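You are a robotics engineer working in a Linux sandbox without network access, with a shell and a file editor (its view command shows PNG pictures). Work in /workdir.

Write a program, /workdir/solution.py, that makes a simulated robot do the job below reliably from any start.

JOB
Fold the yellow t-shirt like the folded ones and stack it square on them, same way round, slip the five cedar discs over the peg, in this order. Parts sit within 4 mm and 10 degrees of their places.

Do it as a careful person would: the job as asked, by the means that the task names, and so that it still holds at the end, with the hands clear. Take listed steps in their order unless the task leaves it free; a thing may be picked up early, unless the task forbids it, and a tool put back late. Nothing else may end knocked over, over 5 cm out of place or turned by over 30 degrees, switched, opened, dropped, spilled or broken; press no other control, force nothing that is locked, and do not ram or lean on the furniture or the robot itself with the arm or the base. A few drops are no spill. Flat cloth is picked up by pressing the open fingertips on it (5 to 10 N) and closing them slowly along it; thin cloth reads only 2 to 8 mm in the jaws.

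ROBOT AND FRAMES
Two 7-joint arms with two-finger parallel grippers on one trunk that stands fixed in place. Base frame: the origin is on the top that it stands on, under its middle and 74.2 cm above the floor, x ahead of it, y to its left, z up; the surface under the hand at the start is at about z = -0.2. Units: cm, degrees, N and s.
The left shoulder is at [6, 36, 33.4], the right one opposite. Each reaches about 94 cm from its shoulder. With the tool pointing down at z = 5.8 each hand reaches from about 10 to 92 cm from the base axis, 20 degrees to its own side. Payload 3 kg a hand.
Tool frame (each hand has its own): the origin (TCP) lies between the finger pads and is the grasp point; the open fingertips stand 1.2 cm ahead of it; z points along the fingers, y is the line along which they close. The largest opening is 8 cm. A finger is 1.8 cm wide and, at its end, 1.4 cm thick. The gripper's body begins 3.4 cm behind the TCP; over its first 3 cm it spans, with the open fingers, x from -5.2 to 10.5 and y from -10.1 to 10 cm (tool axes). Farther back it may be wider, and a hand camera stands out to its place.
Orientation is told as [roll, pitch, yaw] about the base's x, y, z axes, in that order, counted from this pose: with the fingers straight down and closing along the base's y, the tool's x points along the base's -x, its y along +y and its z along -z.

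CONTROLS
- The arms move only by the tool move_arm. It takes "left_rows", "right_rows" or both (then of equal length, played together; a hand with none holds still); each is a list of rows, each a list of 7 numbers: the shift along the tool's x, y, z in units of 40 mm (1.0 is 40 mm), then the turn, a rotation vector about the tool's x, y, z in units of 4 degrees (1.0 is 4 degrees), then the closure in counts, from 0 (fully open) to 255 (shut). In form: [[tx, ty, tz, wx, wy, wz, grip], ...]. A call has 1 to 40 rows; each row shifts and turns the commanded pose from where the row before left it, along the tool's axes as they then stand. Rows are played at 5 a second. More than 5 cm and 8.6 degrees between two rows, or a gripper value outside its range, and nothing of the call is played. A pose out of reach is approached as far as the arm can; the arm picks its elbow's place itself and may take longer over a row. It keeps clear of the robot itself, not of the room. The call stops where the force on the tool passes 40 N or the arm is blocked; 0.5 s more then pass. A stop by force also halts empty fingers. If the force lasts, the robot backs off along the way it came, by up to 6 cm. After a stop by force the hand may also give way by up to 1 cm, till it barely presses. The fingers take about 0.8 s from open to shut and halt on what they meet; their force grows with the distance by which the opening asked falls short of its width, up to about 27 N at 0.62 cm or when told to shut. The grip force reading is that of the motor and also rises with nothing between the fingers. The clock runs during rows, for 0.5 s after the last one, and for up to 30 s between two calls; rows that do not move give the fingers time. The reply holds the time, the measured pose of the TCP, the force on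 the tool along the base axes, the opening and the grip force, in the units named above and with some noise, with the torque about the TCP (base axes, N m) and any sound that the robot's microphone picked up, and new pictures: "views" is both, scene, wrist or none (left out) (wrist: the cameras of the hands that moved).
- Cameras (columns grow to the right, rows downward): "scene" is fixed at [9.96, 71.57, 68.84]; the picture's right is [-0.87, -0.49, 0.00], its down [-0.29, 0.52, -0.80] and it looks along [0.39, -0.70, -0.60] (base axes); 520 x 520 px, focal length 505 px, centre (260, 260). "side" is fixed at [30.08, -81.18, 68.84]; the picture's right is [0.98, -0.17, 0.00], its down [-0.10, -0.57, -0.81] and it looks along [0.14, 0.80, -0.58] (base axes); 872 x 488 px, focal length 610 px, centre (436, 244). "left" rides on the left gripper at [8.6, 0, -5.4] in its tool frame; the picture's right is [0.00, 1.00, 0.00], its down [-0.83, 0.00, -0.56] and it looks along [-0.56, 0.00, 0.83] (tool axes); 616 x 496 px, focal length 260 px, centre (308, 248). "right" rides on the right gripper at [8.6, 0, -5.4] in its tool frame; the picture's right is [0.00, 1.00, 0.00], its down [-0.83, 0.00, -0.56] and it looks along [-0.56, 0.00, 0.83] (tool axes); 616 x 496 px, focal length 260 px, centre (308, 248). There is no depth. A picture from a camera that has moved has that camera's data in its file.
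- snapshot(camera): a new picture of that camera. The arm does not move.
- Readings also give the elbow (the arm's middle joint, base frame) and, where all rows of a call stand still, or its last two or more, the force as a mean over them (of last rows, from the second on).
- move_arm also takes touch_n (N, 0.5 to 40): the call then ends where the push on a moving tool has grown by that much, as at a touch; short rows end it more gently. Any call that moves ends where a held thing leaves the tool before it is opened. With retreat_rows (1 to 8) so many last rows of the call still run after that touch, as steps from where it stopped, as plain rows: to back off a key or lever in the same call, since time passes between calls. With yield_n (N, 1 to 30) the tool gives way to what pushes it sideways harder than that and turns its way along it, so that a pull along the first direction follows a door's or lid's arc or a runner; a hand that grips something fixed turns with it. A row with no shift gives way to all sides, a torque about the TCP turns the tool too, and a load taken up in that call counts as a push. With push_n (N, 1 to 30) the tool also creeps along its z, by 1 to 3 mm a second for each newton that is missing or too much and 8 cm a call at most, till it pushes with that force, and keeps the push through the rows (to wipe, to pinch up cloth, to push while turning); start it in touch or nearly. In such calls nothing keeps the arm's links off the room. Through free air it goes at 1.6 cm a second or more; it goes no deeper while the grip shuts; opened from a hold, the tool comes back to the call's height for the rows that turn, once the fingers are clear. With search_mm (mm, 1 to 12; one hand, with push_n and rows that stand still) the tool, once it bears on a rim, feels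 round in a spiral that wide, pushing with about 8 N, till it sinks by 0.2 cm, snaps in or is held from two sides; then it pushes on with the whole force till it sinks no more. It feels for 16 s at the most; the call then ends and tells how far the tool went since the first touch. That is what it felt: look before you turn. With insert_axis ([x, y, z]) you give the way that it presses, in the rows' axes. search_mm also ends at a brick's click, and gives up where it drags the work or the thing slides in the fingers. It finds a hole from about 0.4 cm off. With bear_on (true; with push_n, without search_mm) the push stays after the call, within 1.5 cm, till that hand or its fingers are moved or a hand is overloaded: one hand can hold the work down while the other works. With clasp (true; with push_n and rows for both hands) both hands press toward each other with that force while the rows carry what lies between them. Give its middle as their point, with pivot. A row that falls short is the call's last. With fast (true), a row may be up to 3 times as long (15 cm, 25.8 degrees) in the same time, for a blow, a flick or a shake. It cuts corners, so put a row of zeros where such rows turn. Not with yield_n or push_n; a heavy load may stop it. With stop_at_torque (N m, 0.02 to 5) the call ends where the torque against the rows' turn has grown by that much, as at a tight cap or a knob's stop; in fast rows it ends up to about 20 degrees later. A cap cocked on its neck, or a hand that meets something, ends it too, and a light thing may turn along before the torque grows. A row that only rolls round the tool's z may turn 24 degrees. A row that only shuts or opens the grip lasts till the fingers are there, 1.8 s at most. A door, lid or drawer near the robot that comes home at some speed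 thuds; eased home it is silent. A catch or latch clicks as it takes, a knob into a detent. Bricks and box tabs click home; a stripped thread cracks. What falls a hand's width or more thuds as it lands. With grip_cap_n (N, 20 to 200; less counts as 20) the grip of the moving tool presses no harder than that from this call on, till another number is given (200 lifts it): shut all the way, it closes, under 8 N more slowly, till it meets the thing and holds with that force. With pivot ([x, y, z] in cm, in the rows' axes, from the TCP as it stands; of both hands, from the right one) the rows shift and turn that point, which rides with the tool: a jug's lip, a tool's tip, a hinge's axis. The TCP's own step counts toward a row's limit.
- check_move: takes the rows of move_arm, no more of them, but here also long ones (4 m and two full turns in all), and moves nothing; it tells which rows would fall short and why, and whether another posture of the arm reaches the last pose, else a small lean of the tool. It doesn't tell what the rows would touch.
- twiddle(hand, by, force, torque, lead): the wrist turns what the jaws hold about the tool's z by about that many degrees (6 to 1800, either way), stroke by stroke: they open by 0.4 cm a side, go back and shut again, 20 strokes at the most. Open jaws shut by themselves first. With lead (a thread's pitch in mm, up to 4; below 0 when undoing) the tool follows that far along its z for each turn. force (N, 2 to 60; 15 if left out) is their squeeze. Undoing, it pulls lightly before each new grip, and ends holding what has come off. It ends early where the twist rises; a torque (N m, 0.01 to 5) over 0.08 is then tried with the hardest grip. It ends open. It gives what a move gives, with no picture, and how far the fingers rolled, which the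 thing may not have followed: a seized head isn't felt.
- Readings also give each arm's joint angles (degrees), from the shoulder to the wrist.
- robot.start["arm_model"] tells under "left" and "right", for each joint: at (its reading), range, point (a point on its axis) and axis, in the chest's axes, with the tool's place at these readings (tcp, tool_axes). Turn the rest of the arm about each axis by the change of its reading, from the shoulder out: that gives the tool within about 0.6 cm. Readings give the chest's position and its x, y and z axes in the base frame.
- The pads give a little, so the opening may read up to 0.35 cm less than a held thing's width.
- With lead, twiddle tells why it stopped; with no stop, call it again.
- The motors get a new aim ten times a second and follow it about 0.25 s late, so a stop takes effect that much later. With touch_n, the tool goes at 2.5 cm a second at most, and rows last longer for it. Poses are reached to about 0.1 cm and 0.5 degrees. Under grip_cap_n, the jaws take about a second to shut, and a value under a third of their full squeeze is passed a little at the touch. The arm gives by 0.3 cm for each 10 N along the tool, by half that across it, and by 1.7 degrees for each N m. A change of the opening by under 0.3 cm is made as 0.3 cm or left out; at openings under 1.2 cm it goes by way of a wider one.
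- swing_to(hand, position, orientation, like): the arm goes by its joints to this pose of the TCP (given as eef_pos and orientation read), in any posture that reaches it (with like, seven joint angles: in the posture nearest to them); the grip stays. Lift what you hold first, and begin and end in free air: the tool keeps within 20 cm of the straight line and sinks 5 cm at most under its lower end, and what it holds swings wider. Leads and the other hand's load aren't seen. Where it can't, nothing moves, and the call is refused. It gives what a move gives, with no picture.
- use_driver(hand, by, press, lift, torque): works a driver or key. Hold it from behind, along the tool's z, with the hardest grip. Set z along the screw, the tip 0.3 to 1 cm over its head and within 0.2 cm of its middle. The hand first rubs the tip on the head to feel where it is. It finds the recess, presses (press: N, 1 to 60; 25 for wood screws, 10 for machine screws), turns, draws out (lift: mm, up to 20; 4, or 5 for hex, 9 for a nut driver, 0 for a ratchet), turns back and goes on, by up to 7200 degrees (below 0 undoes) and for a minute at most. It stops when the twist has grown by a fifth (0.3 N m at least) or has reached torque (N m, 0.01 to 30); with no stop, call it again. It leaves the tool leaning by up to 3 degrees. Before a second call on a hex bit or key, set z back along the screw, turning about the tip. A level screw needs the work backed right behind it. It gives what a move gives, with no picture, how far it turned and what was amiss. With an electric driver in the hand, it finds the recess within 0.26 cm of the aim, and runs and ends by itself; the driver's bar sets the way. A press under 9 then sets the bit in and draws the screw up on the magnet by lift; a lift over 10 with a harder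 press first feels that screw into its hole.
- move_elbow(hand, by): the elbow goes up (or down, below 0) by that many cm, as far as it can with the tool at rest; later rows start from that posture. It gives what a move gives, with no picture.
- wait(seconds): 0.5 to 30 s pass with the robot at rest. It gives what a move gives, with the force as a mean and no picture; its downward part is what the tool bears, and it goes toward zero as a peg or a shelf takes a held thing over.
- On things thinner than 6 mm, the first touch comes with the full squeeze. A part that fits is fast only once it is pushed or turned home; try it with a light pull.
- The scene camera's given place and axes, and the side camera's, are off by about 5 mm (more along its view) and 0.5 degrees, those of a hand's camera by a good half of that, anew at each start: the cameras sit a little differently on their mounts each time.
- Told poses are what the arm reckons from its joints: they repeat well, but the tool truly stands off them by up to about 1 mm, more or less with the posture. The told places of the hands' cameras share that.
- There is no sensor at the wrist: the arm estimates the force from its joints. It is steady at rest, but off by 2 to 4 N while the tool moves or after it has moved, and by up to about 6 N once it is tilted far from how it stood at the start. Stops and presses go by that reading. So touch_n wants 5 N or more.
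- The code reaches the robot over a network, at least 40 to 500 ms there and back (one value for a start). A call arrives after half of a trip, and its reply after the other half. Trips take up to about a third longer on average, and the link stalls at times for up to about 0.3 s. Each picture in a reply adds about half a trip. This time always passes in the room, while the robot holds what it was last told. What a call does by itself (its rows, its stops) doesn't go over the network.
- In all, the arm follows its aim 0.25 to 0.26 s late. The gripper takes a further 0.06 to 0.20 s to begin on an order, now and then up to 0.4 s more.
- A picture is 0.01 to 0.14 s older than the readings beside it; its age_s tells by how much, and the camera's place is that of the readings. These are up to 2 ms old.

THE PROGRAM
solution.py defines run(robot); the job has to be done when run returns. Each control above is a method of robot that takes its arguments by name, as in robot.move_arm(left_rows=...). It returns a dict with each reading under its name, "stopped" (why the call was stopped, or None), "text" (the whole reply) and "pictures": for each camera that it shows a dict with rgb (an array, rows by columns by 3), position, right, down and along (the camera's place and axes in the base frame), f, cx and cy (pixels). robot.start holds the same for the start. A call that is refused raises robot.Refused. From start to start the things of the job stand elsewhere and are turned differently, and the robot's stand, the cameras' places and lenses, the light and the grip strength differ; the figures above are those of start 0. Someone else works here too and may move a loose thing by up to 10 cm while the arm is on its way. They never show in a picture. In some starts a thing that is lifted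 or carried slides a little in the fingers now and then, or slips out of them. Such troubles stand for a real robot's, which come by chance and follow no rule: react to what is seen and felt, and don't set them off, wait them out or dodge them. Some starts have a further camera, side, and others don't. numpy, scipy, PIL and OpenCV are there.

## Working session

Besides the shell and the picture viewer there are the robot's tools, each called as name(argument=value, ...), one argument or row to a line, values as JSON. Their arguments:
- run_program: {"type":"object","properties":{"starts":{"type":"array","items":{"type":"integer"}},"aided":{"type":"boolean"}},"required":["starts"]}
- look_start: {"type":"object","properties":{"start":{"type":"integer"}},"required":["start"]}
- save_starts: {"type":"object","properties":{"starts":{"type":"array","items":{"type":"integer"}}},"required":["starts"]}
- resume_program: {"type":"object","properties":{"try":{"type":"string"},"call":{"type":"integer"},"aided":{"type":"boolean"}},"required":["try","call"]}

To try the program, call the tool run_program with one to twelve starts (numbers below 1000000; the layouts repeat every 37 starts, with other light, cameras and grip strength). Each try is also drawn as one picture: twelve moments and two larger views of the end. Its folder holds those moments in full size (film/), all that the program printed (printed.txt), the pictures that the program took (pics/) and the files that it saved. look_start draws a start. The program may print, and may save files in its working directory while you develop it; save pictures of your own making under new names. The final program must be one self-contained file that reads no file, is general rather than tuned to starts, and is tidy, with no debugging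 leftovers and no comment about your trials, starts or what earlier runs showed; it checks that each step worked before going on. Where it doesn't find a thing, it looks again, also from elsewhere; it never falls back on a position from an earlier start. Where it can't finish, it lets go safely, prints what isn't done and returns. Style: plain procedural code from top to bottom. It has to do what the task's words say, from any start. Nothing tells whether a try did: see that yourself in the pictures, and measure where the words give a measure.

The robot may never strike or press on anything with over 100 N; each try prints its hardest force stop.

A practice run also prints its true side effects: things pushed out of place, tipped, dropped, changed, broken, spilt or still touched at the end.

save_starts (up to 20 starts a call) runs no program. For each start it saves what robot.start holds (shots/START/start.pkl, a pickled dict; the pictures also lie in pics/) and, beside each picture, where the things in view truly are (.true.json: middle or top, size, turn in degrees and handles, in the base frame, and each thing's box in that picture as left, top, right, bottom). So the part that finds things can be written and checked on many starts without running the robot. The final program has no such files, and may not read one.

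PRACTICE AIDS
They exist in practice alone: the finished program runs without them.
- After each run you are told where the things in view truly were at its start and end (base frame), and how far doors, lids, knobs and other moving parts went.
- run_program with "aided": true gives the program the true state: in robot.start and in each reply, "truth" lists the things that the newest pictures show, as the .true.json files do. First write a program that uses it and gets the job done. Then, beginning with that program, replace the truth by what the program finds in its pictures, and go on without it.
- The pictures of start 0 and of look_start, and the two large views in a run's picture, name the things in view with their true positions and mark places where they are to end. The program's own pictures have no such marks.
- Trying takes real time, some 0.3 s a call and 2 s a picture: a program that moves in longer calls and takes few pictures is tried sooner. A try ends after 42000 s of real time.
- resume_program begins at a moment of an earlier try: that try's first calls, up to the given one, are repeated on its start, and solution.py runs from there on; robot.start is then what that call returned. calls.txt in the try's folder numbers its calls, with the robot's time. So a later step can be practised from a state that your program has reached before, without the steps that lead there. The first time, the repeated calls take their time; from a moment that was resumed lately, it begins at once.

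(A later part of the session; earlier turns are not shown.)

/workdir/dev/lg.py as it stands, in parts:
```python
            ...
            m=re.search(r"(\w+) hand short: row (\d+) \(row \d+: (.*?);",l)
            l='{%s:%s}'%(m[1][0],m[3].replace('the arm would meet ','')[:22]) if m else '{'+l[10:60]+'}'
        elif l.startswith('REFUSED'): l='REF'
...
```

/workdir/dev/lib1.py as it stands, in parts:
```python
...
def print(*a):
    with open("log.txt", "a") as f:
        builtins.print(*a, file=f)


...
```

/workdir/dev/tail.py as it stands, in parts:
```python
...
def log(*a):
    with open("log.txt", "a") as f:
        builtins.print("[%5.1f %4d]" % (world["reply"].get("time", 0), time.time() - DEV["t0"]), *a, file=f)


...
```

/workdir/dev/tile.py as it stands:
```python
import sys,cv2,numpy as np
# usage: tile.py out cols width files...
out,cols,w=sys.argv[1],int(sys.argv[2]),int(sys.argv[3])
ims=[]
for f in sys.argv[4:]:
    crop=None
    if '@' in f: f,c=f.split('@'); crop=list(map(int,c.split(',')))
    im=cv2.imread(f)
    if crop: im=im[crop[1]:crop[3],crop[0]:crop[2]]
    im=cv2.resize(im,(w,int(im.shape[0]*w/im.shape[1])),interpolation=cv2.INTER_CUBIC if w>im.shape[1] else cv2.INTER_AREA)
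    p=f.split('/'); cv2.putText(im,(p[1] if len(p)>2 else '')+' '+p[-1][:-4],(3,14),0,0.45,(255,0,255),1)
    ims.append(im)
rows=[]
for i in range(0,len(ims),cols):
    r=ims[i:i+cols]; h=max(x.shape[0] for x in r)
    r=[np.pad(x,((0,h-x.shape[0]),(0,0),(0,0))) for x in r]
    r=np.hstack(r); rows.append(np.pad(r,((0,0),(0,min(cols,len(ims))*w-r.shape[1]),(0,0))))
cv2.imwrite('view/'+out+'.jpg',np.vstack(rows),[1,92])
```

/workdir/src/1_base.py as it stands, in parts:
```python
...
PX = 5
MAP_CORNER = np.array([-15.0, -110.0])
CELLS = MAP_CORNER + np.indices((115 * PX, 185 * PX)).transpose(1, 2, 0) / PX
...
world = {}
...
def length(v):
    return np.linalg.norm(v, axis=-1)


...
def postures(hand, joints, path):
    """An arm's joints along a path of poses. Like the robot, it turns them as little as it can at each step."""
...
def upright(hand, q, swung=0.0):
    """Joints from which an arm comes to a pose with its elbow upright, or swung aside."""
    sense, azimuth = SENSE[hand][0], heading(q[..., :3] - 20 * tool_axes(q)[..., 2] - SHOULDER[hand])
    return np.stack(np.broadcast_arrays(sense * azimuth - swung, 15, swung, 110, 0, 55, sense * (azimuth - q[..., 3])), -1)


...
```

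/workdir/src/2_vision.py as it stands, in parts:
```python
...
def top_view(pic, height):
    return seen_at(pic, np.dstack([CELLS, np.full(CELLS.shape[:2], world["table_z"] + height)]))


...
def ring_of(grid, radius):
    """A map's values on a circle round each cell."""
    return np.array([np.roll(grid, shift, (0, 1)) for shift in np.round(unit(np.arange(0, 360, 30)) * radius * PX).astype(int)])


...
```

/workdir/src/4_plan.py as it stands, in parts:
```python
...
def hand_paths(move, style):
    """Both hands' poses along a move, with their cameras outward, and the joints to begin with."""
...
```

```bash
cd /workdir && for r in 040 041; do for d in runs/${r}_start*; do grep -A7 "MOVE fold.*run 2[01]" $d/log.txt | grep "MOVE\|remark\|pinch" | sed 's/^\[[^]]*\] *//; s/remark: ..//; s/the arm would meet//; s/MOVE fold cost//; s/ run 2.//; s/pinch True.*/P/' | cut -c1-175 | tr '\n' ' ' | sed "s/^/${d:5:3} ${d##*start}: /; s/, /,/g" | cut -c1-520; echo; done; done
```

```text
040 407:  2 (169>97) arms1.3@4 [-2,20,12,14,-3,0,1,0,48,20,16,12,2,0,-1,1] P 

040 409:  1 (16>100)  [18,11,9,14,16,-5,1,-1,13,5,11,13,-6,-2,2,0] P 

040 413:  11 (171>87) Lpole1.3@0 arms0.7@4 [-26,20,31,16,13,1,-1,-1,22,20,25,13,-5,1,-1,-1] P  13 (169>87) arms0.6@4 [-23,20,17,15,6,2,0,0,6,20,21,16,-6,0,0,0] P 

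040 416:  12 (164>84) arms0.8@4 [-19,20,41,20,8,4,0,0,16,20,26,15,7,1,0,0] left hand short: row 6 (row 6:  the other arm; short by 0.9 cm and 0.0 degrees)'] [8.0,7.94] [[34,71,70,73,-85,77,90],[-17,4,8,138,2,58,-175]] P 

040 420:  2 (4>93)  [39,7,9,7,17,2,0,0,11,10,11,13,-14,1,0,0] P left hand short: row 29 (row 29:  the robot's body; short by 1.0 cm and 0.0 degrees)"] [2.77,2.81] [[-83,20,94,174,-33,6,-43],[46,15,16,142,54,11,-86]] left hand short: row 1 (row 1:  the robot's body; short by 4.0 cm and 0.0 degrees)"] [2.77,2.81] [[-82,20,94,174,-33,6,-43],[45,9,14,145,51,14,-83]] left hand short: row 1 (row 1:  the robot's body; short by 7.2 cm and 0.0 degrees)"] [2.77,2.81] [[-83,20,94,174,-33,6,-43],[44,3,12,147,47,19,-82]] 

040 421:  16 (65>125)  [-26,-9,-35,-12,40,12,5,-1,45,20,20,8,-8,1,-2,9] P left hand short: row 15 (row 15:  the robot's body; short by 0.6 cm and 0.0 degrees)"] [2.75,2.75] [[-121,35,110,174,-46,44,-17],[33,37,29,110,25,30,-92]] 

040 424:  0 (33>79)  [0,15,15,15,0,0,0,0,1,14,15,15,0,0,0,0] left hand short: row 4 (row 4:  the other arm; short by 2.2 cm and 0.0 degrees)'] [6.95,6.95] [[-6,74,66,90,-58,63,-76],[4,22,27,156,37,-14,-43]] pinch False [('left',6.95,0.1,7.0,1.8),('right',6.95,0.1,4.8,-0.4)]  0 (13>79)  [1,15,16,15,1,0,-1,0,1,12,14,15,0,0,-1,0] P 


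040 431:  14 (163>76) arms0.5@4 [-13,20,21,15,6,0,-4,-1,9,20,19,14,-4,-1,3,-3] left hand short: row 6 (row 6:  the other arm; short by 1.8 cm and 0.0 degrees)'] [8.0,8.0] [[34,68,68,76,-83,75,91],[-8,1,-2,142,2,58,-176]]  48 (168>76) Lpole1.0@0 arms0.0@4 [-15,20,10,15,-5,0,-1,0,-8,20,12,15,5,0,1,-1] left hand short: row 5 (row 5:  the other arm; short by 0.9 cm and 0.0 degrees)','stopped in row 6 (left hand): the arm was blocked (arm near the other arm)'] [7.97,8.0] [[3 

040 435:  14 (168>80) arms0.5@4 [-25,20,37,17,-7,1,0,0,30,20,29,15,-2,2,0,0] P 

040 436:  1 (30>59)  [0,1,16,12,0,0,1,0,1,15,16,14,2,0,1,-1] P 

040 439:  12 (178>88) arms0.7@4 [-43,20,2,18,39,1,-4,3,-58,20,7,13,-9,-1,6,2] P 

041 14:  21 (161>75) arms0.2@4 [-6,20,18,13,2,0,2,4,-2,20,7,12,8,0,0,-1] left hand short: row 6 (row 6:  the other arm; short by 2.8 cm and 0.0 degrees)'] [7.96,7.98] [[40,59,53,75,-69,65,86],[-9,3,-4,139,2,57,-176]] left hand short: row 1 (row 1:  the other arm; short by 2.8 cm and 0.0 degrees)'] [7.96,7.98] [[40,59,53,76,-69,65,86],[-9,3,-4,139,2,57,-176]]  23 (160>76) arms0.1@4 [-3,20,20,13,1,0,1,3,0,20,13,13,10,1,0,-1] left hand short: row 6 (row 6:  the other arm; short by 0.9 cm and 0.0 degrees)'] [7.98,7.98]

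041 24:  23 (166>76) Lpole1.1@0 arms0.2@4 [-15,20,16,13,3,-1,3,6,-4,20,11,12,5,0,0,-1] stopped in row 6 (left hand): the arm was blocked (arm near the other arm)'] [7.95,7.95] [[49,47,32,81,-49,56,85],[-9,5,2,137,2,58,-176]] 

041 421:  505 (58>121) Llim-2.6@13 Lself-0.6@12 arms-0.9@2 [15,5,-40,-22,40,12,-14,-9,52,20,45,20,28,5,-7,6] P left hand short: row 8 (row 8:  the robot's body; short by 2.5 cm and 3.0 degrees)"] [0.74,0.82] [[-116,71,108,174,-44,72,-9],[20,27,37,118,36,43,-95]] left hand short: row 1 (row 1:  the robot's body; short by 7.8 cm and 9.0 degrees)"] [0.78,0.82] [[-115,71,107,173,-44,72,-9],[24,34,35,114,33,36,-96]] left hand short: row 1 (row 1:  the robot's body; short by 13.0 cm and 13.0 degrees)",'stopped in row 2 (

041 428:  11 (22>99) arms1.1@1 [14,20,8,6,22,-6,3,-10,27,17,21,11,-1,-2,0,-8] left hand short: row 3 (row 3:  the other arm; short by 2.2 cm and 0.0 degrees)'] [6.96,7.0] [[35,63,18,56,3,70,-114],[-16,17,38,161,38,-15,-42]] P  37 (37>100) Rlim1.0@2 Rbent0.6@2 arms0.8@1 [30,20,-12,5,9,2,8,-9,47,14,15,8,7,-10,12,-4] P right hand short: row 5 (row 5: joint 5,6 at its end (1 is at the shoulder); short by 0.6 cm and 0.0 degrees)'] [0.84,0.73] [[11,70,73,68,-46,76,-71],[-92,16,102,1 right hand short: row 1 (row 1: joint 

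041 431:  19 (165>76) arms0.3@4 [-13,20,21,14,8,0,-2,-1,15,20,18,12,-9,0,-2,-1] left hand short: row 6 (row 6:  the other arm; short by 0.9 cm and 0.0 degrees)'] [7.97,8.0] [[40,59,51,73,-67,66,86],[-23,7,15,134,1,59,-174]] P 

041 436:  82 (27>59) Lhand-1.2@2 arms1.1@2 [1,20,19,12,3,0,1,-1,-38,17,17,10,1,0,1,-1] P 

041 441:  13 (23>102) Rlim1.3@2 Rbent1.1@2 arms1.1@2 [9,20,16,13,23,0,0,0,-36,16,18,12,0,0,0,0] P 

041 442:  3 (48>101)  [1,20,15,11,3,0,1,-3,3,20,19,14,0,0,0,-2] P 

041 443:  8 (26>92) arms1.2@4 [4,20,16,11,3,0,1,-3,42,17,19,14,0,0,0,-2] P 

041 444:  3 (46>97)  [1,20,15,11,3,0,1,-3,16,20,19,14,0,0,0,-2] P 

041 445:  26 (15>81) Rlim1.1@2 Rbent0.8@2 arms0.9@4 [5,20,17,11,3,0,1,-3,50,15,21,16,0,0,0,-2] P  23 (170>81) Rlim1.3@2 arms0.3@4 [-23,20,19,15,2,-1,2,-1,-89,20,21,10,4,-1,-2,2] P 

041 446:  5 (23>99)  [19,20,11,5,22,-5,0,-1,11,20,18,4,-1,-3,0,-1] P 
```

```bash
cd /workdir && python3 dev/lg.py 041 14 24 428 441 445 436 431 443 444 446 | sed 's/[LR]tip0.9@14//g; s/None None//' | cut -c1-200; grep -A12 "MOVE fold.*run 2[01]" runs/041_start14/log.txt | cut -c1-260 | head -34
```

```text
== 14 
o03 e1.08/1 sleeves+1L c4 (90>83) r-33 
o04 e0.37/0 diagonal+1L c6 (109>83) r-33 
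o05 e0.20/1 sleeves+1L c4 (122>83) r-33 
o06 e0.23/0 diagonal-1R c29 (53>94) r-28 Lpole1.3@14 Lhand0.5@14  
o07 e0.27/1 edge-1R c48 (136>81) r31  
o08 e0.99/-1 sleeves+1L c8 (76>81) r-33 {stopped in row 7 (right hand): the force on the to} 
o09 e0.37/0 edge+1R c49 (83>78) r-38 Llim1.3@8 Rlim1.2@16 
o10 e0.40/1 edge-1R c42 (76>81) r31  
o11 e0.45/1 crease-1R c262 (85>81) r31 Lhand0.7@14 Rlim1.2@10 Rtip0.6@2 
o12 fold_second_side None 
o13 e0.39/1 edge+1R c87 (79>81) r-40 Llim1.3@8 Rlim1.1@16 Rbent0.2@2  {stopped in row 8 (right hand): the force on the to} 
o14 e0.53/1 edge-1R c39 (77>81) r31  
o15 e0.55/1 crease-1R c216 (85>71) r28  Rtip0.6@2 
o16 fold c18 (70>70) r-15 Rbent0.8@2 
o17 STRIP True [17.5, 45.1] widths [17.4, 16.9, 16.9, 16.9, 16.9] dot [1.1, 10.1] fold c21 (161>75) r21 arms0.2@4 REF {l:the other arm} SWINGFAIL 
o18 FINAL fault 2.1 at [1.0, 0.9] 0.0 size [21.9, 20.3] fill 0.87  
o19 CUT 
o21 e1.20/1 sleeves+1L c3 (68>81) r-33 
o22 e0.47/0 sleeves+1L c18 (80>84) r-33 arms0.4@2 
o23 e0.25/0 edge-1R c40 (51>80) r31  {stopped in row 6 (right hand): the held thing left} 
o24 e0.39/1 edge+1R c58 (88>80) r-40 Rlim1.3@16 Rreach1.3@2 Rbent0.7@2 
o25 e0.49/1 crease-1R c248 (75>68) r29 Llim1.2@16  
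o26 fold c16 (69>69) r-15 Rbent0.9@2 
o27 STRIP True [17.5, 45.4] widths [16.7, 16.4, 16.0, 16.9, 15.9] dot [-1.5, 10.4] fold c23 (160>76) r21 arms0.1@4 REF {l:the other arm} 
o28 FINAL fault 1.9 at [-1.1, -0.4] -6.5 size [23.5, 19.5] fill 0.87 
== 24 
o03 e1.31/0 sleeves+1L c8 (90>90) r-33  {l:the robot's body} 
o04 e0.30/0 diagonal-1R c1 (61>96) r-32 
o05 e0.24/0 edge+1R c12 (149>90) r-41  
o06 e0.39/1 crease-1R c141 (91>77) r32 Lhand0.7@14 Rlim1.1@10 arms0.8@8  
o07 fold c11 (76>76) r-14 Rbent1.1@2 Ltip1.3@12 
o08 STRIP True [17.0, 45.7] widths [17.0, 16.4, 15.9, 15.9, 16.2] dot [-0.7, 10.2] fold c23 (166>76) r20 Lpole1.1@0 arms0.2@4 REF {stopped in row 6 (left hand): the arm was blocked } SWINGFAIL 
o09 FINAL fault 1.7 at [-1.1, 0.7] 4.5 size [23.1, 19.0] fill 0.87  fetch_disc False [7.99, 5.61]
== 428 
o03 e1.08/1 sleeves+1L c8 (129>105) r-33 
o04 e0.30/0 diagonal+1L c2 (132>110) r-32 
o05 e0.22/1 edge+1L c0 (67>91) r41 
o06 e0.55/1 crease-1L c52 (92>160) r-28 arms0.7@14 
o07 fold_second_side None 
o08 e0.32/1 crease+1L c34 (164>112) r30  
o09 fold c3 (113>113) r-15 
o10 STRIP True [18.4, 45.0] widths [18.2, 17.6, 17.4, 16.8, 17.0] dot [1.2, 10.4] fold c11 (22>99) r21 arms1.1@1 {l:the other arm} 
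o11 FINAL fault 2.1 at [0.5, 0.9] -2.5 size [23.0, 20.1] fill 0.88  
o12 CUT 
o14 e1.09/-1 sleeves+1L c8 (100>105) r-33 Lpole1.3@14 Lhand1.2@14 
o15 e0.37/0 edge-1R c2 (148>93) r42 
o16 e0.52/1 edge+1L c11 (209>93) r38  
o17 e0.36/1 crease-1L c54 (93>126) r-36 
o18 fold c10 (127>127) r15 Lhand1.3@12 Rtip1.3@2 
o19 STRIP True [16.7, 44.8] widths [16.3, 16.4, 16.3, 16.2, 16.5] dot [1.1, 10.7] fold c37 (37>100) r21 Rlim1.0@2 Rbent0.6@2 arms0.8@1 {r:joint 5, 6 at its end } {r:joint 6, 7 at its end } stack_on_pi
o22 {stopped in row 4 (right hand): the force on the to} MISS[(r,4.57,1.2)] 
o24 e0.81/0 sleeves+1L c9 (88>105) r-33 Lpole1.3@14 Lhand1.2@14 
o25 e0.24/1 edge+1L c5 (54>96) r37 
o26 e0.37/1 crease+1L c47 (96>117) r34 Lhand1.2@14 arms1.0@8  
o27 fold c2 (117>117) r-15 
o28 STRIP True [17.4, 45.4] widths [17.2, 17.2, 17.1, 16.9, 17.1] dot [1.3, 10.6] fold c7 (26>98) r21 arms1.2@1 
o29 FINAL fault 1.4 at [-1.0, 0.4] 4.0 size [22.9, 19.2] fill 0.90 
== 441 
o03 e1.26/0 sleeves+1L c0 (118>117) r-33 
o04 e0.28/0 diagonal-1R c1 (94>114) r-33 
o05 e0.23/-1 edge+1L c9 (-15>100) r40  {stopped in row 3 (right hand): the force on the to} 
o06 e0.29/1 crease+1L c5 (107>118) r36 
o07 fold_second_side None 
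o08 e0.19/1 crease-1L c13 (111>109) r-36 
o09 fold_second_side None 
o10 e0.28/1 crease+1L c6 (103>118) r36 
o11 fold_second_side None 
o12 e0.30/1 sleeves+1L c0 (90>125) r-33 
o13 e0.29/-1 edge-1L c3 (160>127) r-39 
o14 e0.23/0 edge-1L c2 (138>113) r-39 
o15 e0.42/1 crease+1L c6 (122>117) r36 
o16 fold c0 (117>117) r-15 
o17 STRIP False [18.5, 44.8] widths [15.9, 16.0, 15.7, 16.7, 15.8] dot [4.6, 11.2] stack_on_pile None 
o18 e0.85/1 sleeves+1L c0 (100>125) r-33 
o19 e0.57/-1 edge-1L c0 (149>109) r-41 
o20 e0.63/0 sleeves+1L c0 (140>127) r-33 {stopped in row 4 (left hand): the held thing left } 
o21 e0.91/0 sleeves+1L c0 (119>118) r-33 
o22 e0.50/0 edge-1L c0 (85>110) r-41 
o23 e0.40/1 crease+1L c5 (111>118) r36 
o24 fold_second_side None 
o25 e0.34/1 crease-1L c16 (116>113) r-36 
o26 fold c1 (112>112) r15 
o27 STRIP True [16.3, 44.4] widths [15.9, 15.7, 16.0, 16.0, 15.5] dot [0.7, 11.6] fold c13 (23>102) r21 Rlim1.3@2 Rbent1.1@2 arms1.1@2 
o28 FINAL fault 1.4 at [-0.5, 0.1] 5.5 size [23.3, 18.1] fill 0.90  grip_centred False [7.99, 6.48]
== 445 
o03 sleeves+1L c1 (72>98) r-33 
o04 e0.79/1 sleeves+1L c2 (61>99) r-33 
o05 e0.83/-1 
o06 e1.07/0 sleeves+1L c1 (74>107) r-32 
o07 e0.21/-1 edge-1L c4 (59>104) r-44 
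o08 e0.25/1 crease+1L c89 (96>109) r35 Lhand0.5@14   
o09 fold c5 (105>105) r-14 
o10 STRIP True [17.0, 44.4] widths [16.9, 16.1, 16.0, 15.8, 15.9] dot [1.0, 10.4] fold c26 (15>81) r20 Rlim1.1@2 Rbent0.8@2 arms0.9@4 
o11 FINAL fault 2.3 at [-0.9, -0.2] -3.5 size [22.8, 20.0] fill 0.84  
o12 CUT 
o14 sleeves+1L c1 (70>97) r-33 
o15 e0.23/0 diagonal+1R c1 (118>113) r-33 
o16 e0.19/0 edge-1R c10 (159>84) r37  
o17 e0.30/-1 edge+1R c5 (86>104) r-41 
o18 e0.35/1 crease-1R c26 (105>80) r35 
o19 fold c1 (80>80) r-14 
o20 STRIP True [17.5, 44.6] widths [17.0, 16.7, 16.6, 16.8, 16.8] dot [-1.3, 10.2] fold c23 (170>81) r20 Rlim1.3@2 arms0.3@4 
o21 FINAL fault 1.4 at [-0.5, 0.4] -2.0 size [23.6, 19.2] fill 0.87  fetch_disc False [7.94, 5.57]
== 436 
o02 REF {l:the other arm} SWINGFAIL 
o04 e1.31/0 sleeves+1L c33 (119>116) r-28 Lpole1.2@14 
o05 e0.27/0 edge+1R c9 (91>144) r-39 
o06 e0.22/0 edge-1L c5 (-36>138) r-39 
o07 e0.36/-1 edge-1L c7 (139>136) r-40 
o08 e0.28/1 crease+1L c85 (138>117) r32 Lhand0.6@14   
o09 fold c3 (117>117) r-15 
o10 STRIP True [17.9, 45.0] widths [17.1, 16.8, 16.5, 16.3, 17.5] dot [0.4, 10.1] fold c82 (27>59) r21 Lhand-1.2@2 arms1.1@2 
o11 FINAL fault 1.0 at [0.1, 0.6] -1.0 size [22.9, 18.7] fill 0.87  grip_centred False [8.0, 6.5]
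== 431 
o03 e1.46/0 sleeves+1L c8 (97>90) r-33  REF {the right upper arm leant on something, up to 4 N'} 
o04 e0.27/0 diagonal-1R c2 (51>96) r-33 
o05 e0.34/1 edge-1R c20 (135>89) r36 Lhand1.3@14  
o06 e0.27/1 crease-1R c98 (92>75) r32 Lhand1.2@2  
o07 fold c9 (75>75) r-14 Rbent1.3@2 
o08 STRIP True [18.2, 45.0] widths [17.3, 17.1, 17.0, 17.3, 17.5] dot [-0.4, 10.5] fold c19 (165>76) r20 arms0.3@4 REF {l:the other arm} 
o09 FINAL fault 1.3 at [-0.3, 0.3] 0.5 size [22.9, 19.9] fill 0.86 
== 443 
o03 e1.11/0 sleeves+1L c1 (83>118) r-32 
o04 CUT 
o05 e0.31/0 diagonal+1L c1 (143>118) r-33 
o06 CUT 
o07 e0.22/-1 edge-1L c0 (71>102) r-42 
o08 e0.57/1 crease+1L c40 (100>117) r35 Lhand0.4@14  
o09 fold c1 (116>116) r-14 
o10 STRIP True [17.0, 44.3] widths [16.7, 16.4, 16.4, 16.4, 16.3] dot [-0.5, 10.0] fold c8 (26>92) r21 arms1.2@4 
o11 FINAL fault 1.7 at [-0.5, 0.3] -4.0 size [23.2, 19.0] fill 0.88  REF
== 444 
o03 e1.29/1 sleeves+1L c0 (116>134) r-33 
o04 CUT 
o05 e0.24/0 diagonal+1L c5 (159>133) r-28 
o06 e0.21/-1 edge-1L c0 (89>115) r-42 {stopped in row 5 (right hand): the held thing left} 
o07 CUT 
o08 e0.34/1 crease+1L c8 (114>137) r32 
o09 fold c0 (136>136) r-15 
o10 STRIP True [17.3, 45.0] widths [17.2, 17.0, 16.9, 16.5, 16.1] dot [0.0, 10.0] fold c3 (46>97) r21 
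o11 FINAL fault 0.8 at [-0.7, 0.0] -2.5 size [22.8, 18.3] fill 0.91  grip_centred False [7.99, 6.45]
== 446 
o03 e1.28/1 sleeves+1L c1 (120>105) r-33 
o04 e0.25/0 diagonal+1L c3 (139>113) r-33 
o05 e0.21/-1 edge-1L c0 (69>108) r-42 
o06 e0.32/1 crease+1L c18 (109>114) r37  
o07 fold c4 (113>113) r-14 
o08 STRIP True [16.8, 44.6] widths [16.5, 16.5, 16.3, 16.0, 16.3] dot [0.5, 9.8] fold c5 (23>99) r21 
o09 FINAL fault 1.3 at [-0.1, 0.4] -1.0 size [22.5, 19.6] fill 0.87  {stopped in row 13 (right hand): the force on the t}
[804.6 2872]  MOVE fold cost 21 (161>75) run 21 arms0.2@4 [-6, 20, 18, 13, 2, 0, 2, 4, -2, 20, 7, 12, 8, 0, 0, -1]
[804.6 2873]    REFUSED [30.9, -39.6, 16.6] [-0.0, -20.0, -18.4] it found no way there; nothing moved
[810.9 2876]    REFUSED [30.9, -39.6, 16.6] [-0.0, -20.0, -18.4] it found no way there; nothing moved
[812.1 2877]    REFUSED [30.9, -39.6, 16.6] [-0.0, -20.0, -18.4] it found no way there; nothing moved
[819.6 2882]    remark: ['left hand short: row 6 (row 6: the arm would meet the other arm; short by 2.8 cm and 0.0 degrees)'] [7.96, 7.98] [[40, 59, 53, 75, -69, 65, 86], [-9, 3, -4, 139, 2, 57, -176]]
[820.5 2882]    remark: ['left hand short: row 1 (row 1: the arm would meet the other arm; short by 2.8 cm and 0.0 degrees)'] [7.96, 7.98] [[40, 59, 53, 76, -69, 65, 86], [-9, 3, -4, 139, 2, 57, -176]]
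[820.5 2882]    GO FAILED {'left': ([30.9, -39.6, 16.6, -18.4, -19.0, 6.3], [31.4, -36.8, 17.1, -18.5, -19.0, 6.3], -3.0, [24.7, 12.1, 45.4])}
[820.5 2882]    SWING FAILED left [30.9, -39.6, 16.6, -18.4, -19.0, 6.3] -3.0 None
[834.1 2993]    closed [0.88, 0.71]
[835.4 3007]    pinch True [('left', 0.88, 9.0, 1.9, 7.0), ('right', 0.71, 26.3, 1.9, 7.0)]
[858.6 3221]    stack_on_pile True
[869.2 3227] look o18 area 385 whole None
[869.2 3227] FINAL widths [16.6, 17.8, 19.3, 20.1, 20.2]
--
[1220.7 4456]  MOVE fold cost 23 (160>76) run 21 arms0.1@4 [-3, 20, 20, 13, 1, 0, 1, 3, 0, 20, 13, 13, 10, 1, 0, -1]
[1220.7 4457]    REFUSED [31.9, -39.1, 16.6] [-0.0, -20.0, -19.9] it found no way there; nothing moved
[1226.8 4461]    REFUSED [31.9, -39.1, 16.6] [-0.0, -20.0, -19.9] it found no way there; nothing moved
[1228.2 4461]    REFUSED [31.9, -39.1, 16.6] [-0.0, -20.0, -19.9] it found no way there; nothing moved
[1235.8 4467]    remark: ['left hand short: row 6 (row 6: the arm would meet the other arm; short by 0.9 cm and 0.0 degrees)'] [7.98, 7.98] [[38, 66, 60, 70, -76, 70, 84], [-11, 4, -2, 138, 3, 58, -175]]
[1248.6 4573]    closed [0.86, 0.8]
[1249.8 4586]    pinch True [('left', 0.86, 9.9, 2.1, 5.2), ('right', 0.8, 6.8, 1.8, 7.1)]
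[1268.7 4743]    stack_on_pile True
[1277.0 4749] look o28 area 397 whole None
[1277.0 4749] FINAL widths [16.5, 17.6, 18.9, 19.4, 19.4]
[1277.0 4749] FINAL fault 1.9 at [-1.1, -0.4] -6.5 size [23.5, 19.5] fill 0.87 None None
[1286.4 4755]    find_peg [21.55, -1.58, 9.16]
[1289.2 4757]    find_peg [21.31, -1.52, 9.16]
```

```bash
cd /workdir && python3 dev/tile.py fin 7 200 $(for s in 14 24 428 431 436 441 442 443 444 445 446; do for f in runs/041_start$s/final*.png; do echo $f@0,0,300,340; done; done); cat dev/zoom.py | head -20; python3 dev/tile.py ff 4 400 runs/041_start441/o0{6,7,8,9}.png runs/041_start441/o{11,17,24}.png runs/041_start428/o07.png runs/041_start14/o12.png runs/041_start421/o{21,35,25}.png
```

```text
# zoom.py out cols run:start:n ...  -> rectified views (8 px/cm) around the shirt
import sys,pickle,glob,numpy as np,cv2
exec(''.join(open(f).read() for f in sorted(glob.glob('/workdir/src/*.py'))))
ims=[]
for a in sys.argv[3:]:
    run,s,ns=a.split(':')
    d=glob.glob('/workdir/runs/%s_start%s*'%(run,s))[0]
    world.update(pickle.load(open(d+'/world.pkl','rb')))
    for n in ns.split(','):
        pic,t=pickle.load(open(d+'/o%02d.pkl'%int(n),'rb'))
        c=np.array(t['own_corners']); neck=np.array(t['neck'])
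        mid=np.array(t['centre'][:2]); ang=heading(neck[:2]-c[:2,:2].mean(0))
        h=0.5 if t['centre'][2]-world['table_z']<3.5 else 6
        if h>1: ang=heading(-world['pile']['frame'][1])
        f=frame_at(mid,ang); S=8
        g=out_of(f,np.stack(np.meshgrid(np.arange(26,-26,-1/S),np.arange(24,-24,-1/S),indexing='ij'),-1))
        im=np.clip(seen_at(pic,np.dstack([g,np.full(g.shape[:2],world['table_z']+h)]))[0],0,255).astype('uint8')[...,::-1].copy()
        for p,col in zip(list(c)+[neck],[(0,0,255)]*2+[(0,160,0)]*2+[(0,0,0)]):
            q=into(f,p[:2]); cv2.circle(im,(int((24-q[1])*S),int((26-q[0])*S)),3,col,-1)
        cv2.putText(im,'%s o%s'%(s,n),(3,14),0,.5,(255,0,0),1)
```

View /workdir/view/fin.jpg

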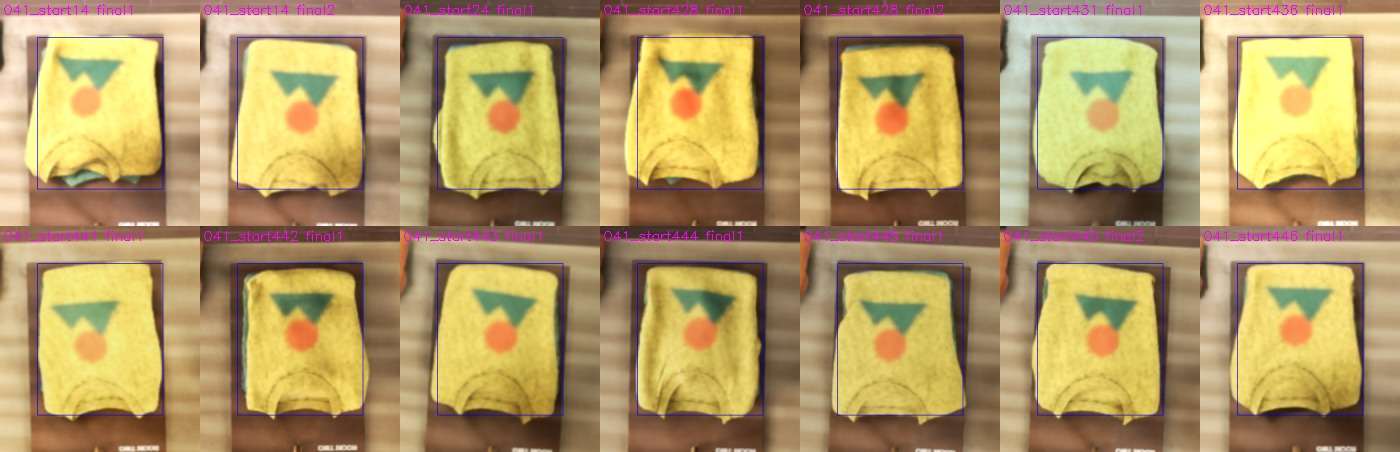

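View /workdir/view/ff.jpg

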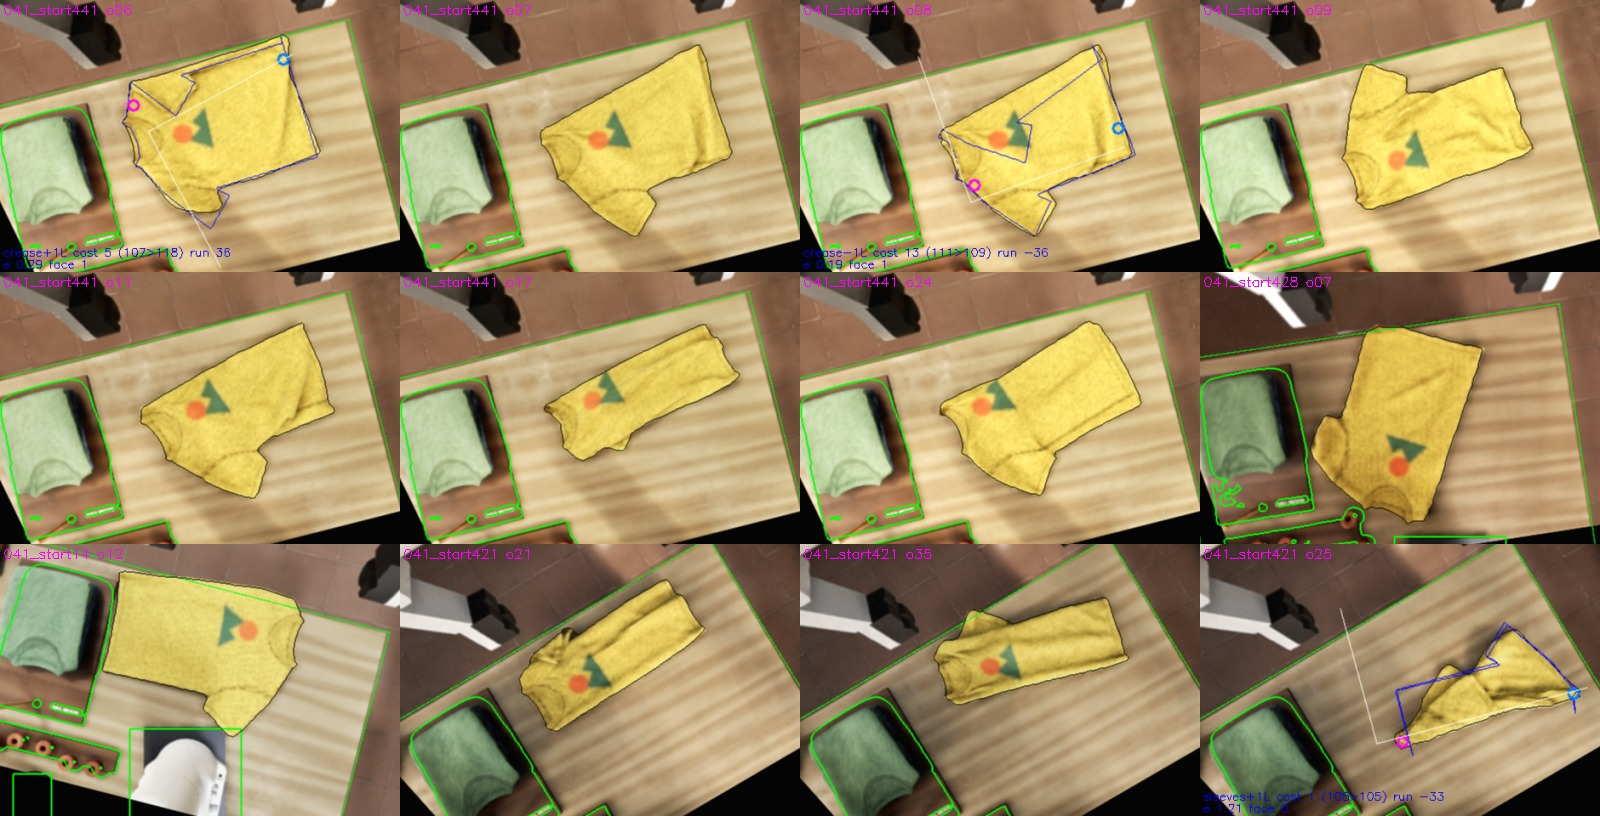

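```bash
cd /workdir && grep -B4 -A3 "leant" runs/041_start*/log.txt | cut -c15-300; grep -A4 "look o02" runs/041_start436/log.txt | cut -c1-250; ls runs/041_start442/pics | wc -l; cat > /tmp/t9.py <<'E'
import sys,re,glob,pickle,os,json,numpy as np
from PIL import Image
exec(''.join(open(f).read() for f in sorted(glob.glob('/workdir/src/*.py'))))
def load(f):
    j=json.load(open(f[:-4]+'.json')); j['rgb']=np.array(Image.open(f).convert('RGB')); return j
if __name__=='__main__':
    print(sorted(glob.glob('runs/041_start442/pics/*'))[:6]); print(open(sorted(glob.glob('runs/041_start442/pics/*right.json'))[3]).read())
E
python3 /tmp/t9.py
```

```text
431/log.txt-[126.2  474]    REFUSED [39.2, -78.4, 17.0] [-0.0, -15.1, 91.6] it found no way there; nothing moved
431/log.txt-[126.2  475]    REFUSED [39.2, -78.4, 17.0] [-0.0, -15.1, 91.6] it found no way there; nothing moved
431/log.txt-[128.3  476]    REFUSED [39.2, -78.4, 17.0] [-0.0, -15.1, 91.6] it found no way there; nothing moved
431/log.txt-[128.3  476]    REFUSED [40.4, -65.1, 20.3] [-0.0, -15.1, 91.6] it found no way there; nothing moved
431/log.txt:[136.3  480]    remark: ['the right upper arm leant on something, up to 4 N'] [8.0, 8.0] []
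431/log.txt-[146.0  550]    closed [0.34, 0.5]
431/log.txt-[146.0  550]    pinch True [('left', 0.34, 21.9, 1.4, 7.5), ('right', 0.5, 28.1, 1.5, 6.7)]
431/log.txt-[152.8  629]    stretched to 47.6 of 51.6 [[0.1, -2.7, 0.3], [-0.2, 3.9, -0.4]]
[ 38.2   27] look o02 area 322 whole None
[ 62.2  141]    REFUSED [22.4, -25.2, 18.2] [0.0, 0.0, -40.7] it found no way there; nothing moved
[ 63.5  142]    REFUSED [22.4, -25.2, 18.2] [0.0, 0.0, -40.7] it found no way there; nothing moved
[ 68.6  145]    remark: ['left hand short: row 4 (row 4: the arm would meet the other arm; short by 1.5 cm and 0.0 degrees)'] [8.0, 8.0] [[73, 19, -1, 115, 1, 46, 31], [-51, -29, 0, 147, 0, 63, -81]]
[ 69.4  145]    remark: ['left hand short: row 1 (row 1: the arm would meet the other arm; short by 4.3 cm and 0.0 degrees)'] [8.0, 8.0] [[73, 19, -1, 116, 1, 46, 31], [-51, -29, 0, 147, 0, 63, -81]]
230
['runs/041_start442/pics/000_left.json', 'runs/041_start442/pics/000_left.png', 'runs/041_start442/pics/000_right.json', 'runs/041_start442/pics/000_right.png', 'runs/041_start442/pics/000_scene.json', 'runs/041_start442/pics/000_scene.png']
{"position": [56.82, -19.15, 49.59], "right": [-0.2113, 0.9774, -0.0043], "down": [0.9624, 0.2089, 0.1735], "along": [0.1705, 0.0325, -0.9849], "f": 260.1, "cx": 308.0, "cy": 248.0, "age_s": 0.033}
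```

```bash
cd /workdir && grep -A9 "look o03" runs/041_start431/log.txt | cut -c1-200;  grep -A4 "look o03" runs/041_start24/log.txt | cut -c1-200; grep -h "leant" runs/0[234]*/log.txt | wc -l; grep "leant" runs/0[234]*/log.txt | cut -c1-150; grep -n "^\(4[0-9]\|5[0-9]\) " runs/041_start431/calls.txt | tr '\n' ';'; cat > /tmp/t10.py <<'E'
exec(open('/tmp/t9.py').read().split("if __name__")[0])
d='runs/041_start431'; world.update(pickle.load(open(d+'/world.pkl','rb'))); m=pickle.load(open(d+'/m03.pkl','rb')); P,J=hand_paths(m,m['style'])
print(postures('right',J['right'],P['right'])[:3].round())
q=P['right'][0]; way=np.linspace(q,np.r_[44,-25.2,30,q[3:]],9); print(postures('right',upright('right',q,m['style'][8]),way).round())
E
python3 /tmp/t10.py
```

```text
[ 92.0  313] look o03 area 494 whole None
[ 92.0  313]    fit 1.46 face 0
[ 92.0  457]  MOVE sleeves+1L cost 8 (97>90) run -33 Ltip0.9@14 [6, 15, 14, 20, 1, -4, -11, -7, 6, 15, 15, 20, 0, 0, -6, -3]
[126.2  474]    REFUSED [39.2, -78.4, 17.0] [-0.0, -15.1, 91.6] it found no way there; nothing moved
[126.2  475]    REFUSED [39.2, -78.4, 17.0] [-0.0, -15.1, 91.6] it found no way there; nothing moved
[128.3  476]    REFUSED [39.2, -78.4, 17.0] [-0.0, -15.1, 91.6] it found no way there; nothing moved
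[128.3  476]    REFUSED [40.4, -65.1, 20.3] [-0.0, -15.1, 91.6] it found no way there; nothing moved
[136.3  480]    remark: ['the right upper arm leant on something, up to 4 N'] [8.0, 8.0] []
[146.0  550]    closed [0.34, 0.5]
[146.0  550]    pinch True [('left', 0.34, 21.9, 1.4, 7.5), ('right', 0.5, 28.1, 1.5, 6.7)]
[ 82.8  279] look o03 area 521 whole None
[ 82.8  279]    fit 1.31 face 0
[ 82.8  359]  MOVE sleeves+1L cost 8 (90>90) run -33 Ltip0.9@14 [9, 15, 14, 20, 0, -4, -13, -8, 10, 15, 16, 18, 0, 0, -6, -2]
[131.3  459]    closed [0.59, 0.4]
[132.5  472]    pinch True [('left', 0.59, 4.2, 1.8, 6.1), ('right', 0.4, 27.7, 1.5, 6.5)]
3
runs/024_start439/log.txt:[291.2 1349]    remark: ['the left wrist leant on something, up to 6 N'] [7.99, 7.99] []
runs/040_start436/log.txt:[167.8  898]    remark: ['the left forearm leant on something, up to 5 N'] [0.22, 0.32] []
runs/041_start431/log.txt:[136.3  480]    remark: ['the right upper arm leant on something, up to 4 N'] [8.0, 8.0] []
40:40 148.8 s move_arm;41:41 152.8 s move_arm;42:42 156.7 s move_arm;43:43 158.8 s move_arm;44:44 160.5 s move_arm;45:45 162.5 s move_arm;46:46 166.8 s swing_to;47:47 172.8 s swing_to;48:48 174.5 s move_arm;49:49 174.8 s snapshot;50:50 184.4 s swing_to;51:51 188.1 s swing_to;52:52 190.0 s move_arm;53:53 192.3 s move_arm;54:54 195.5 s move_arm;55:55 199.6 s move_arm;56:56 203.0 s move_arm;57:57 206.1 s move_arm;58:58 208.4 s move_arm;59:59 210.1 s move_arm;[[ -62.   17.    8.  119.    7.   56. -150.]
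 [ -62.   26.    8.  120.    7.   47. -151.]
 [ -61.   36.    8.  118.    6.   40. -152.]]
[[ -62.   17.    8.  119.    7.   56. -150.]
 [ -60.    9.   11.  129.   10.   54. -147.]
 [ -57.    0.   14.  138.   13.   54. -144.]
 [ -54.   -8.   17.  144.   17.   54. -140.]
 [ -50.  -16.   21.  149.   22.   56. -136.]
 [ -45.  -23.   25.  152.   27.   58. -130.]
 [ -39.  -28.   29.  153.   32.   61. -124.]
 [ -35.  -31.   34.  152.   36.   62. -116.]
 [ -31.  -33.   39.  149.   40.   64. -108.]]
```

```bash
cd /workdir && cat > /tmp/t11.py <<'E'
exec(open('/tmp/t9.py').read().split("if __name__")[0])
tiles=[]
for d in sorted(glob.glob('runs/04[01]_start*')):
    txt=open(d+'/log.txt').read(); m=re.search(r'locate_peg True (\[.*?\])',txt)
    if not m: continue
    world.update(pickle.load(open(d+'/world.pkl','rb'))); peg=np.array(eval(m[1])); out=[]
    for f in sorted(glob.glob(d+'/pics/*right.png'))+sorted(glob.glob(d+'/pics/*left.png'))[2:3]:
        j=json.load(open(f[:-4]+'.json')); p=np.array(j['position'])
        if 'left' in f or length(p[:2]-peg[:2])<2 and abs(p[2]-38)<1.5:
            pic=load(f); rgb,seen=top_view(pic,9.6)
            pale = np.log(cv2.GaussianBlur(np.maximum(2 * rgb[..., 1] - rgb[..., 2], 4), (0, 0), 0.15 * PX))
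            sc=(pale - ring_of(pale, 1.6).max(0))*(seen&(rgb[..., 2] < 0.85 * rgb[..., 0])); r=length(CELLS-peg[:2])
            out.append('%s%.2f/%.2f'%('L:'*('left' in f),sc[r<2].max(),sc[(r>2.5)&(r<12)].max()))
            if d[-3:] in('442','409') and 'right' in f and len(out)<7: tiles.append(cv2.resize(cv2.getRectSubPix(np.clip(rgb[...,::-1],0,255).astype('uint8'),(110,60),tuple(map(float,((peg[:2]+(0,-3)-MAP_CORNER)*PX)[::-1]))),None,fx=2,fy=2))
    print(d[5:8],d[-3:],' '.join(out[:9]+out[-1:]))
tiles+=[0*tiles[0]]*(-len(tiles)%6); cv2.imwrite('view/peg.jpg',np.vstack([np.hstack(tiles[i:i+6]) for i in range(0,len(tiles),6)]))
E
python3 /tmp/t11.py
```

```text
040 407 0.76/0.25 0.75/0.33 0.92/0.23 0.82/0.21 0.82/0.23 0.72/0.23 0.87/0.24 0.52/0.32 0.49/0.21 L:0.68/0.23
040 409 0.73/0.48 0.69/0.46 0.82/0.47 0.82/0.55 0.74/0.55 0.65/0.48 0.47/0.52 L:0.58/0.22 L:0.58/0.22
040 413 0.58/0.30 0.56/0.31 0.56/0.30 0.73/0.30 0.67/0.30 0.69/0.30 0.66/0.16 0.45/0.10 0.63/0.19 L:0.59/0.30
040 416 0.74/0.38 0.73/0.36 0.94/0.36 0.95/0.38 0.84/0.36 0.84/0.36 0.70/0.36 0.63/0.37 0.82/0.35 L:0.76/0.25
040 420 0.49/0.22 0.50/0.22 0.66/0.21 0.58/0.21 0.55/0.21 0.44/0.14 0.44/0.09 0.47/0.13 0.46/0.16 L:0.64/0.19
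040 424 0.76/0.30 0.73/0.28 0.92/0.27 0.83/0.26 0.82/0.25 0.82/0.36 0.83/0.29 0.59/0.27 0.45/0.11 L:0.63/0.30
040 435 0.53/0.27 0.52/0.28 0.61/0.28 0.68/0.26 0.45/0.16 0.47/0.06 0.40/0.05 0.41/0.05 0.41/0.06 L:0.56/0.28
040 436 0.51/0.19 0.51/0.19 0.71/0.20 0.61/0.19 0.59/0.20 0.37/0.08 0.33/0.11 L:0.54/0.19 L:0.54/0.19
040 439 0.66/0.30 0.66/0.27 0.75/0.21 0.82/0.25 0.80/0.24 0.59/0.24 0.46/0.25 0.66/0.25 L:0.65/0.23 L:0.65/0.23
041 t14 0.58/0.37 0.58/0.32 0.62/0.33 0.62/0.27 0.52/0.13 0.57/0.10 0.63/0.10 L:0.54/0.36 L:0.54/0.36
041 t24 0.68/0.32 0.68/0.38 0.83/0.24 0.74/0.23 0.73/0.12 0.46/0.08 0.69/0.11 0.53/0.16 L:0.87/0.28 L:0.87/0.28
041 428 0.81/0.41 0.78/0.48 0.93/0.42 0.86/0.48 0.75/0.49 0.84/0.50 0.53/0.48 L:0.83/0.46 L:0.83/0.46
041 431 0.47/0.27 0.40/0.29 0.61/0.20 0.60/0.19 0.37/0.13 0.33/0.13 0.48/0.15 L:0.36/0.23 L:0.36/0.23
041 436 0.50/0.21 0.52/0.19 0.73/0.20 0.72/0.18 0.57/0.18 0.57/0.18 0.36/0.07 0.35/0.12 L:0.54/0.21 L:0.54/0.21
041 441 0.56/0.32 0.58/0.29 0.81/0.31 0.71/0.28 0.68/0.29 0.64/0.29 0.42/0.27 0.38/0.26 L:0.64/0.37 L:0.64/0.37
041 442 0.84/0.51 0.85/0.46 1.03/0.47 0.88/0.58 0.84/0.62 0.83/0.60 0.70/0.58 0.47/0.58 L:0.90/0.50 L:0.90/0.50
041 443 0.62/0.26 0.63/0.22 0.85/0.25 0.69/0.21 0.77/0.23 0.51/0.05 0.54/0.12 0.39/0.13 L:0.65/0.23 L:0.65/0.23
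041 444 0.70/0.41 0.88/0.46 1.02/0.52 0.98/0.43 0.88/0.35 0.88/0.58 0.86/0.41 0.68/0.53 0.58/0.38 L:0.69/0.25
041 445 0.72/0.33 0.71/0.30 0.71/0.31 0.85/0.30 0.86/0.29 0.67/0.33 0.45/0.16 0.71/0.10 L:0.74/0.33 L:0.74/0.33
041 446 0.55/0.25 0.55/0.29 0.68/0.28 0.66/0.26 0.65/0.24 0.67/0.26 0.52/0.23 0.36/0.05 L:0.62/0.27 L:0.62/0.27
```

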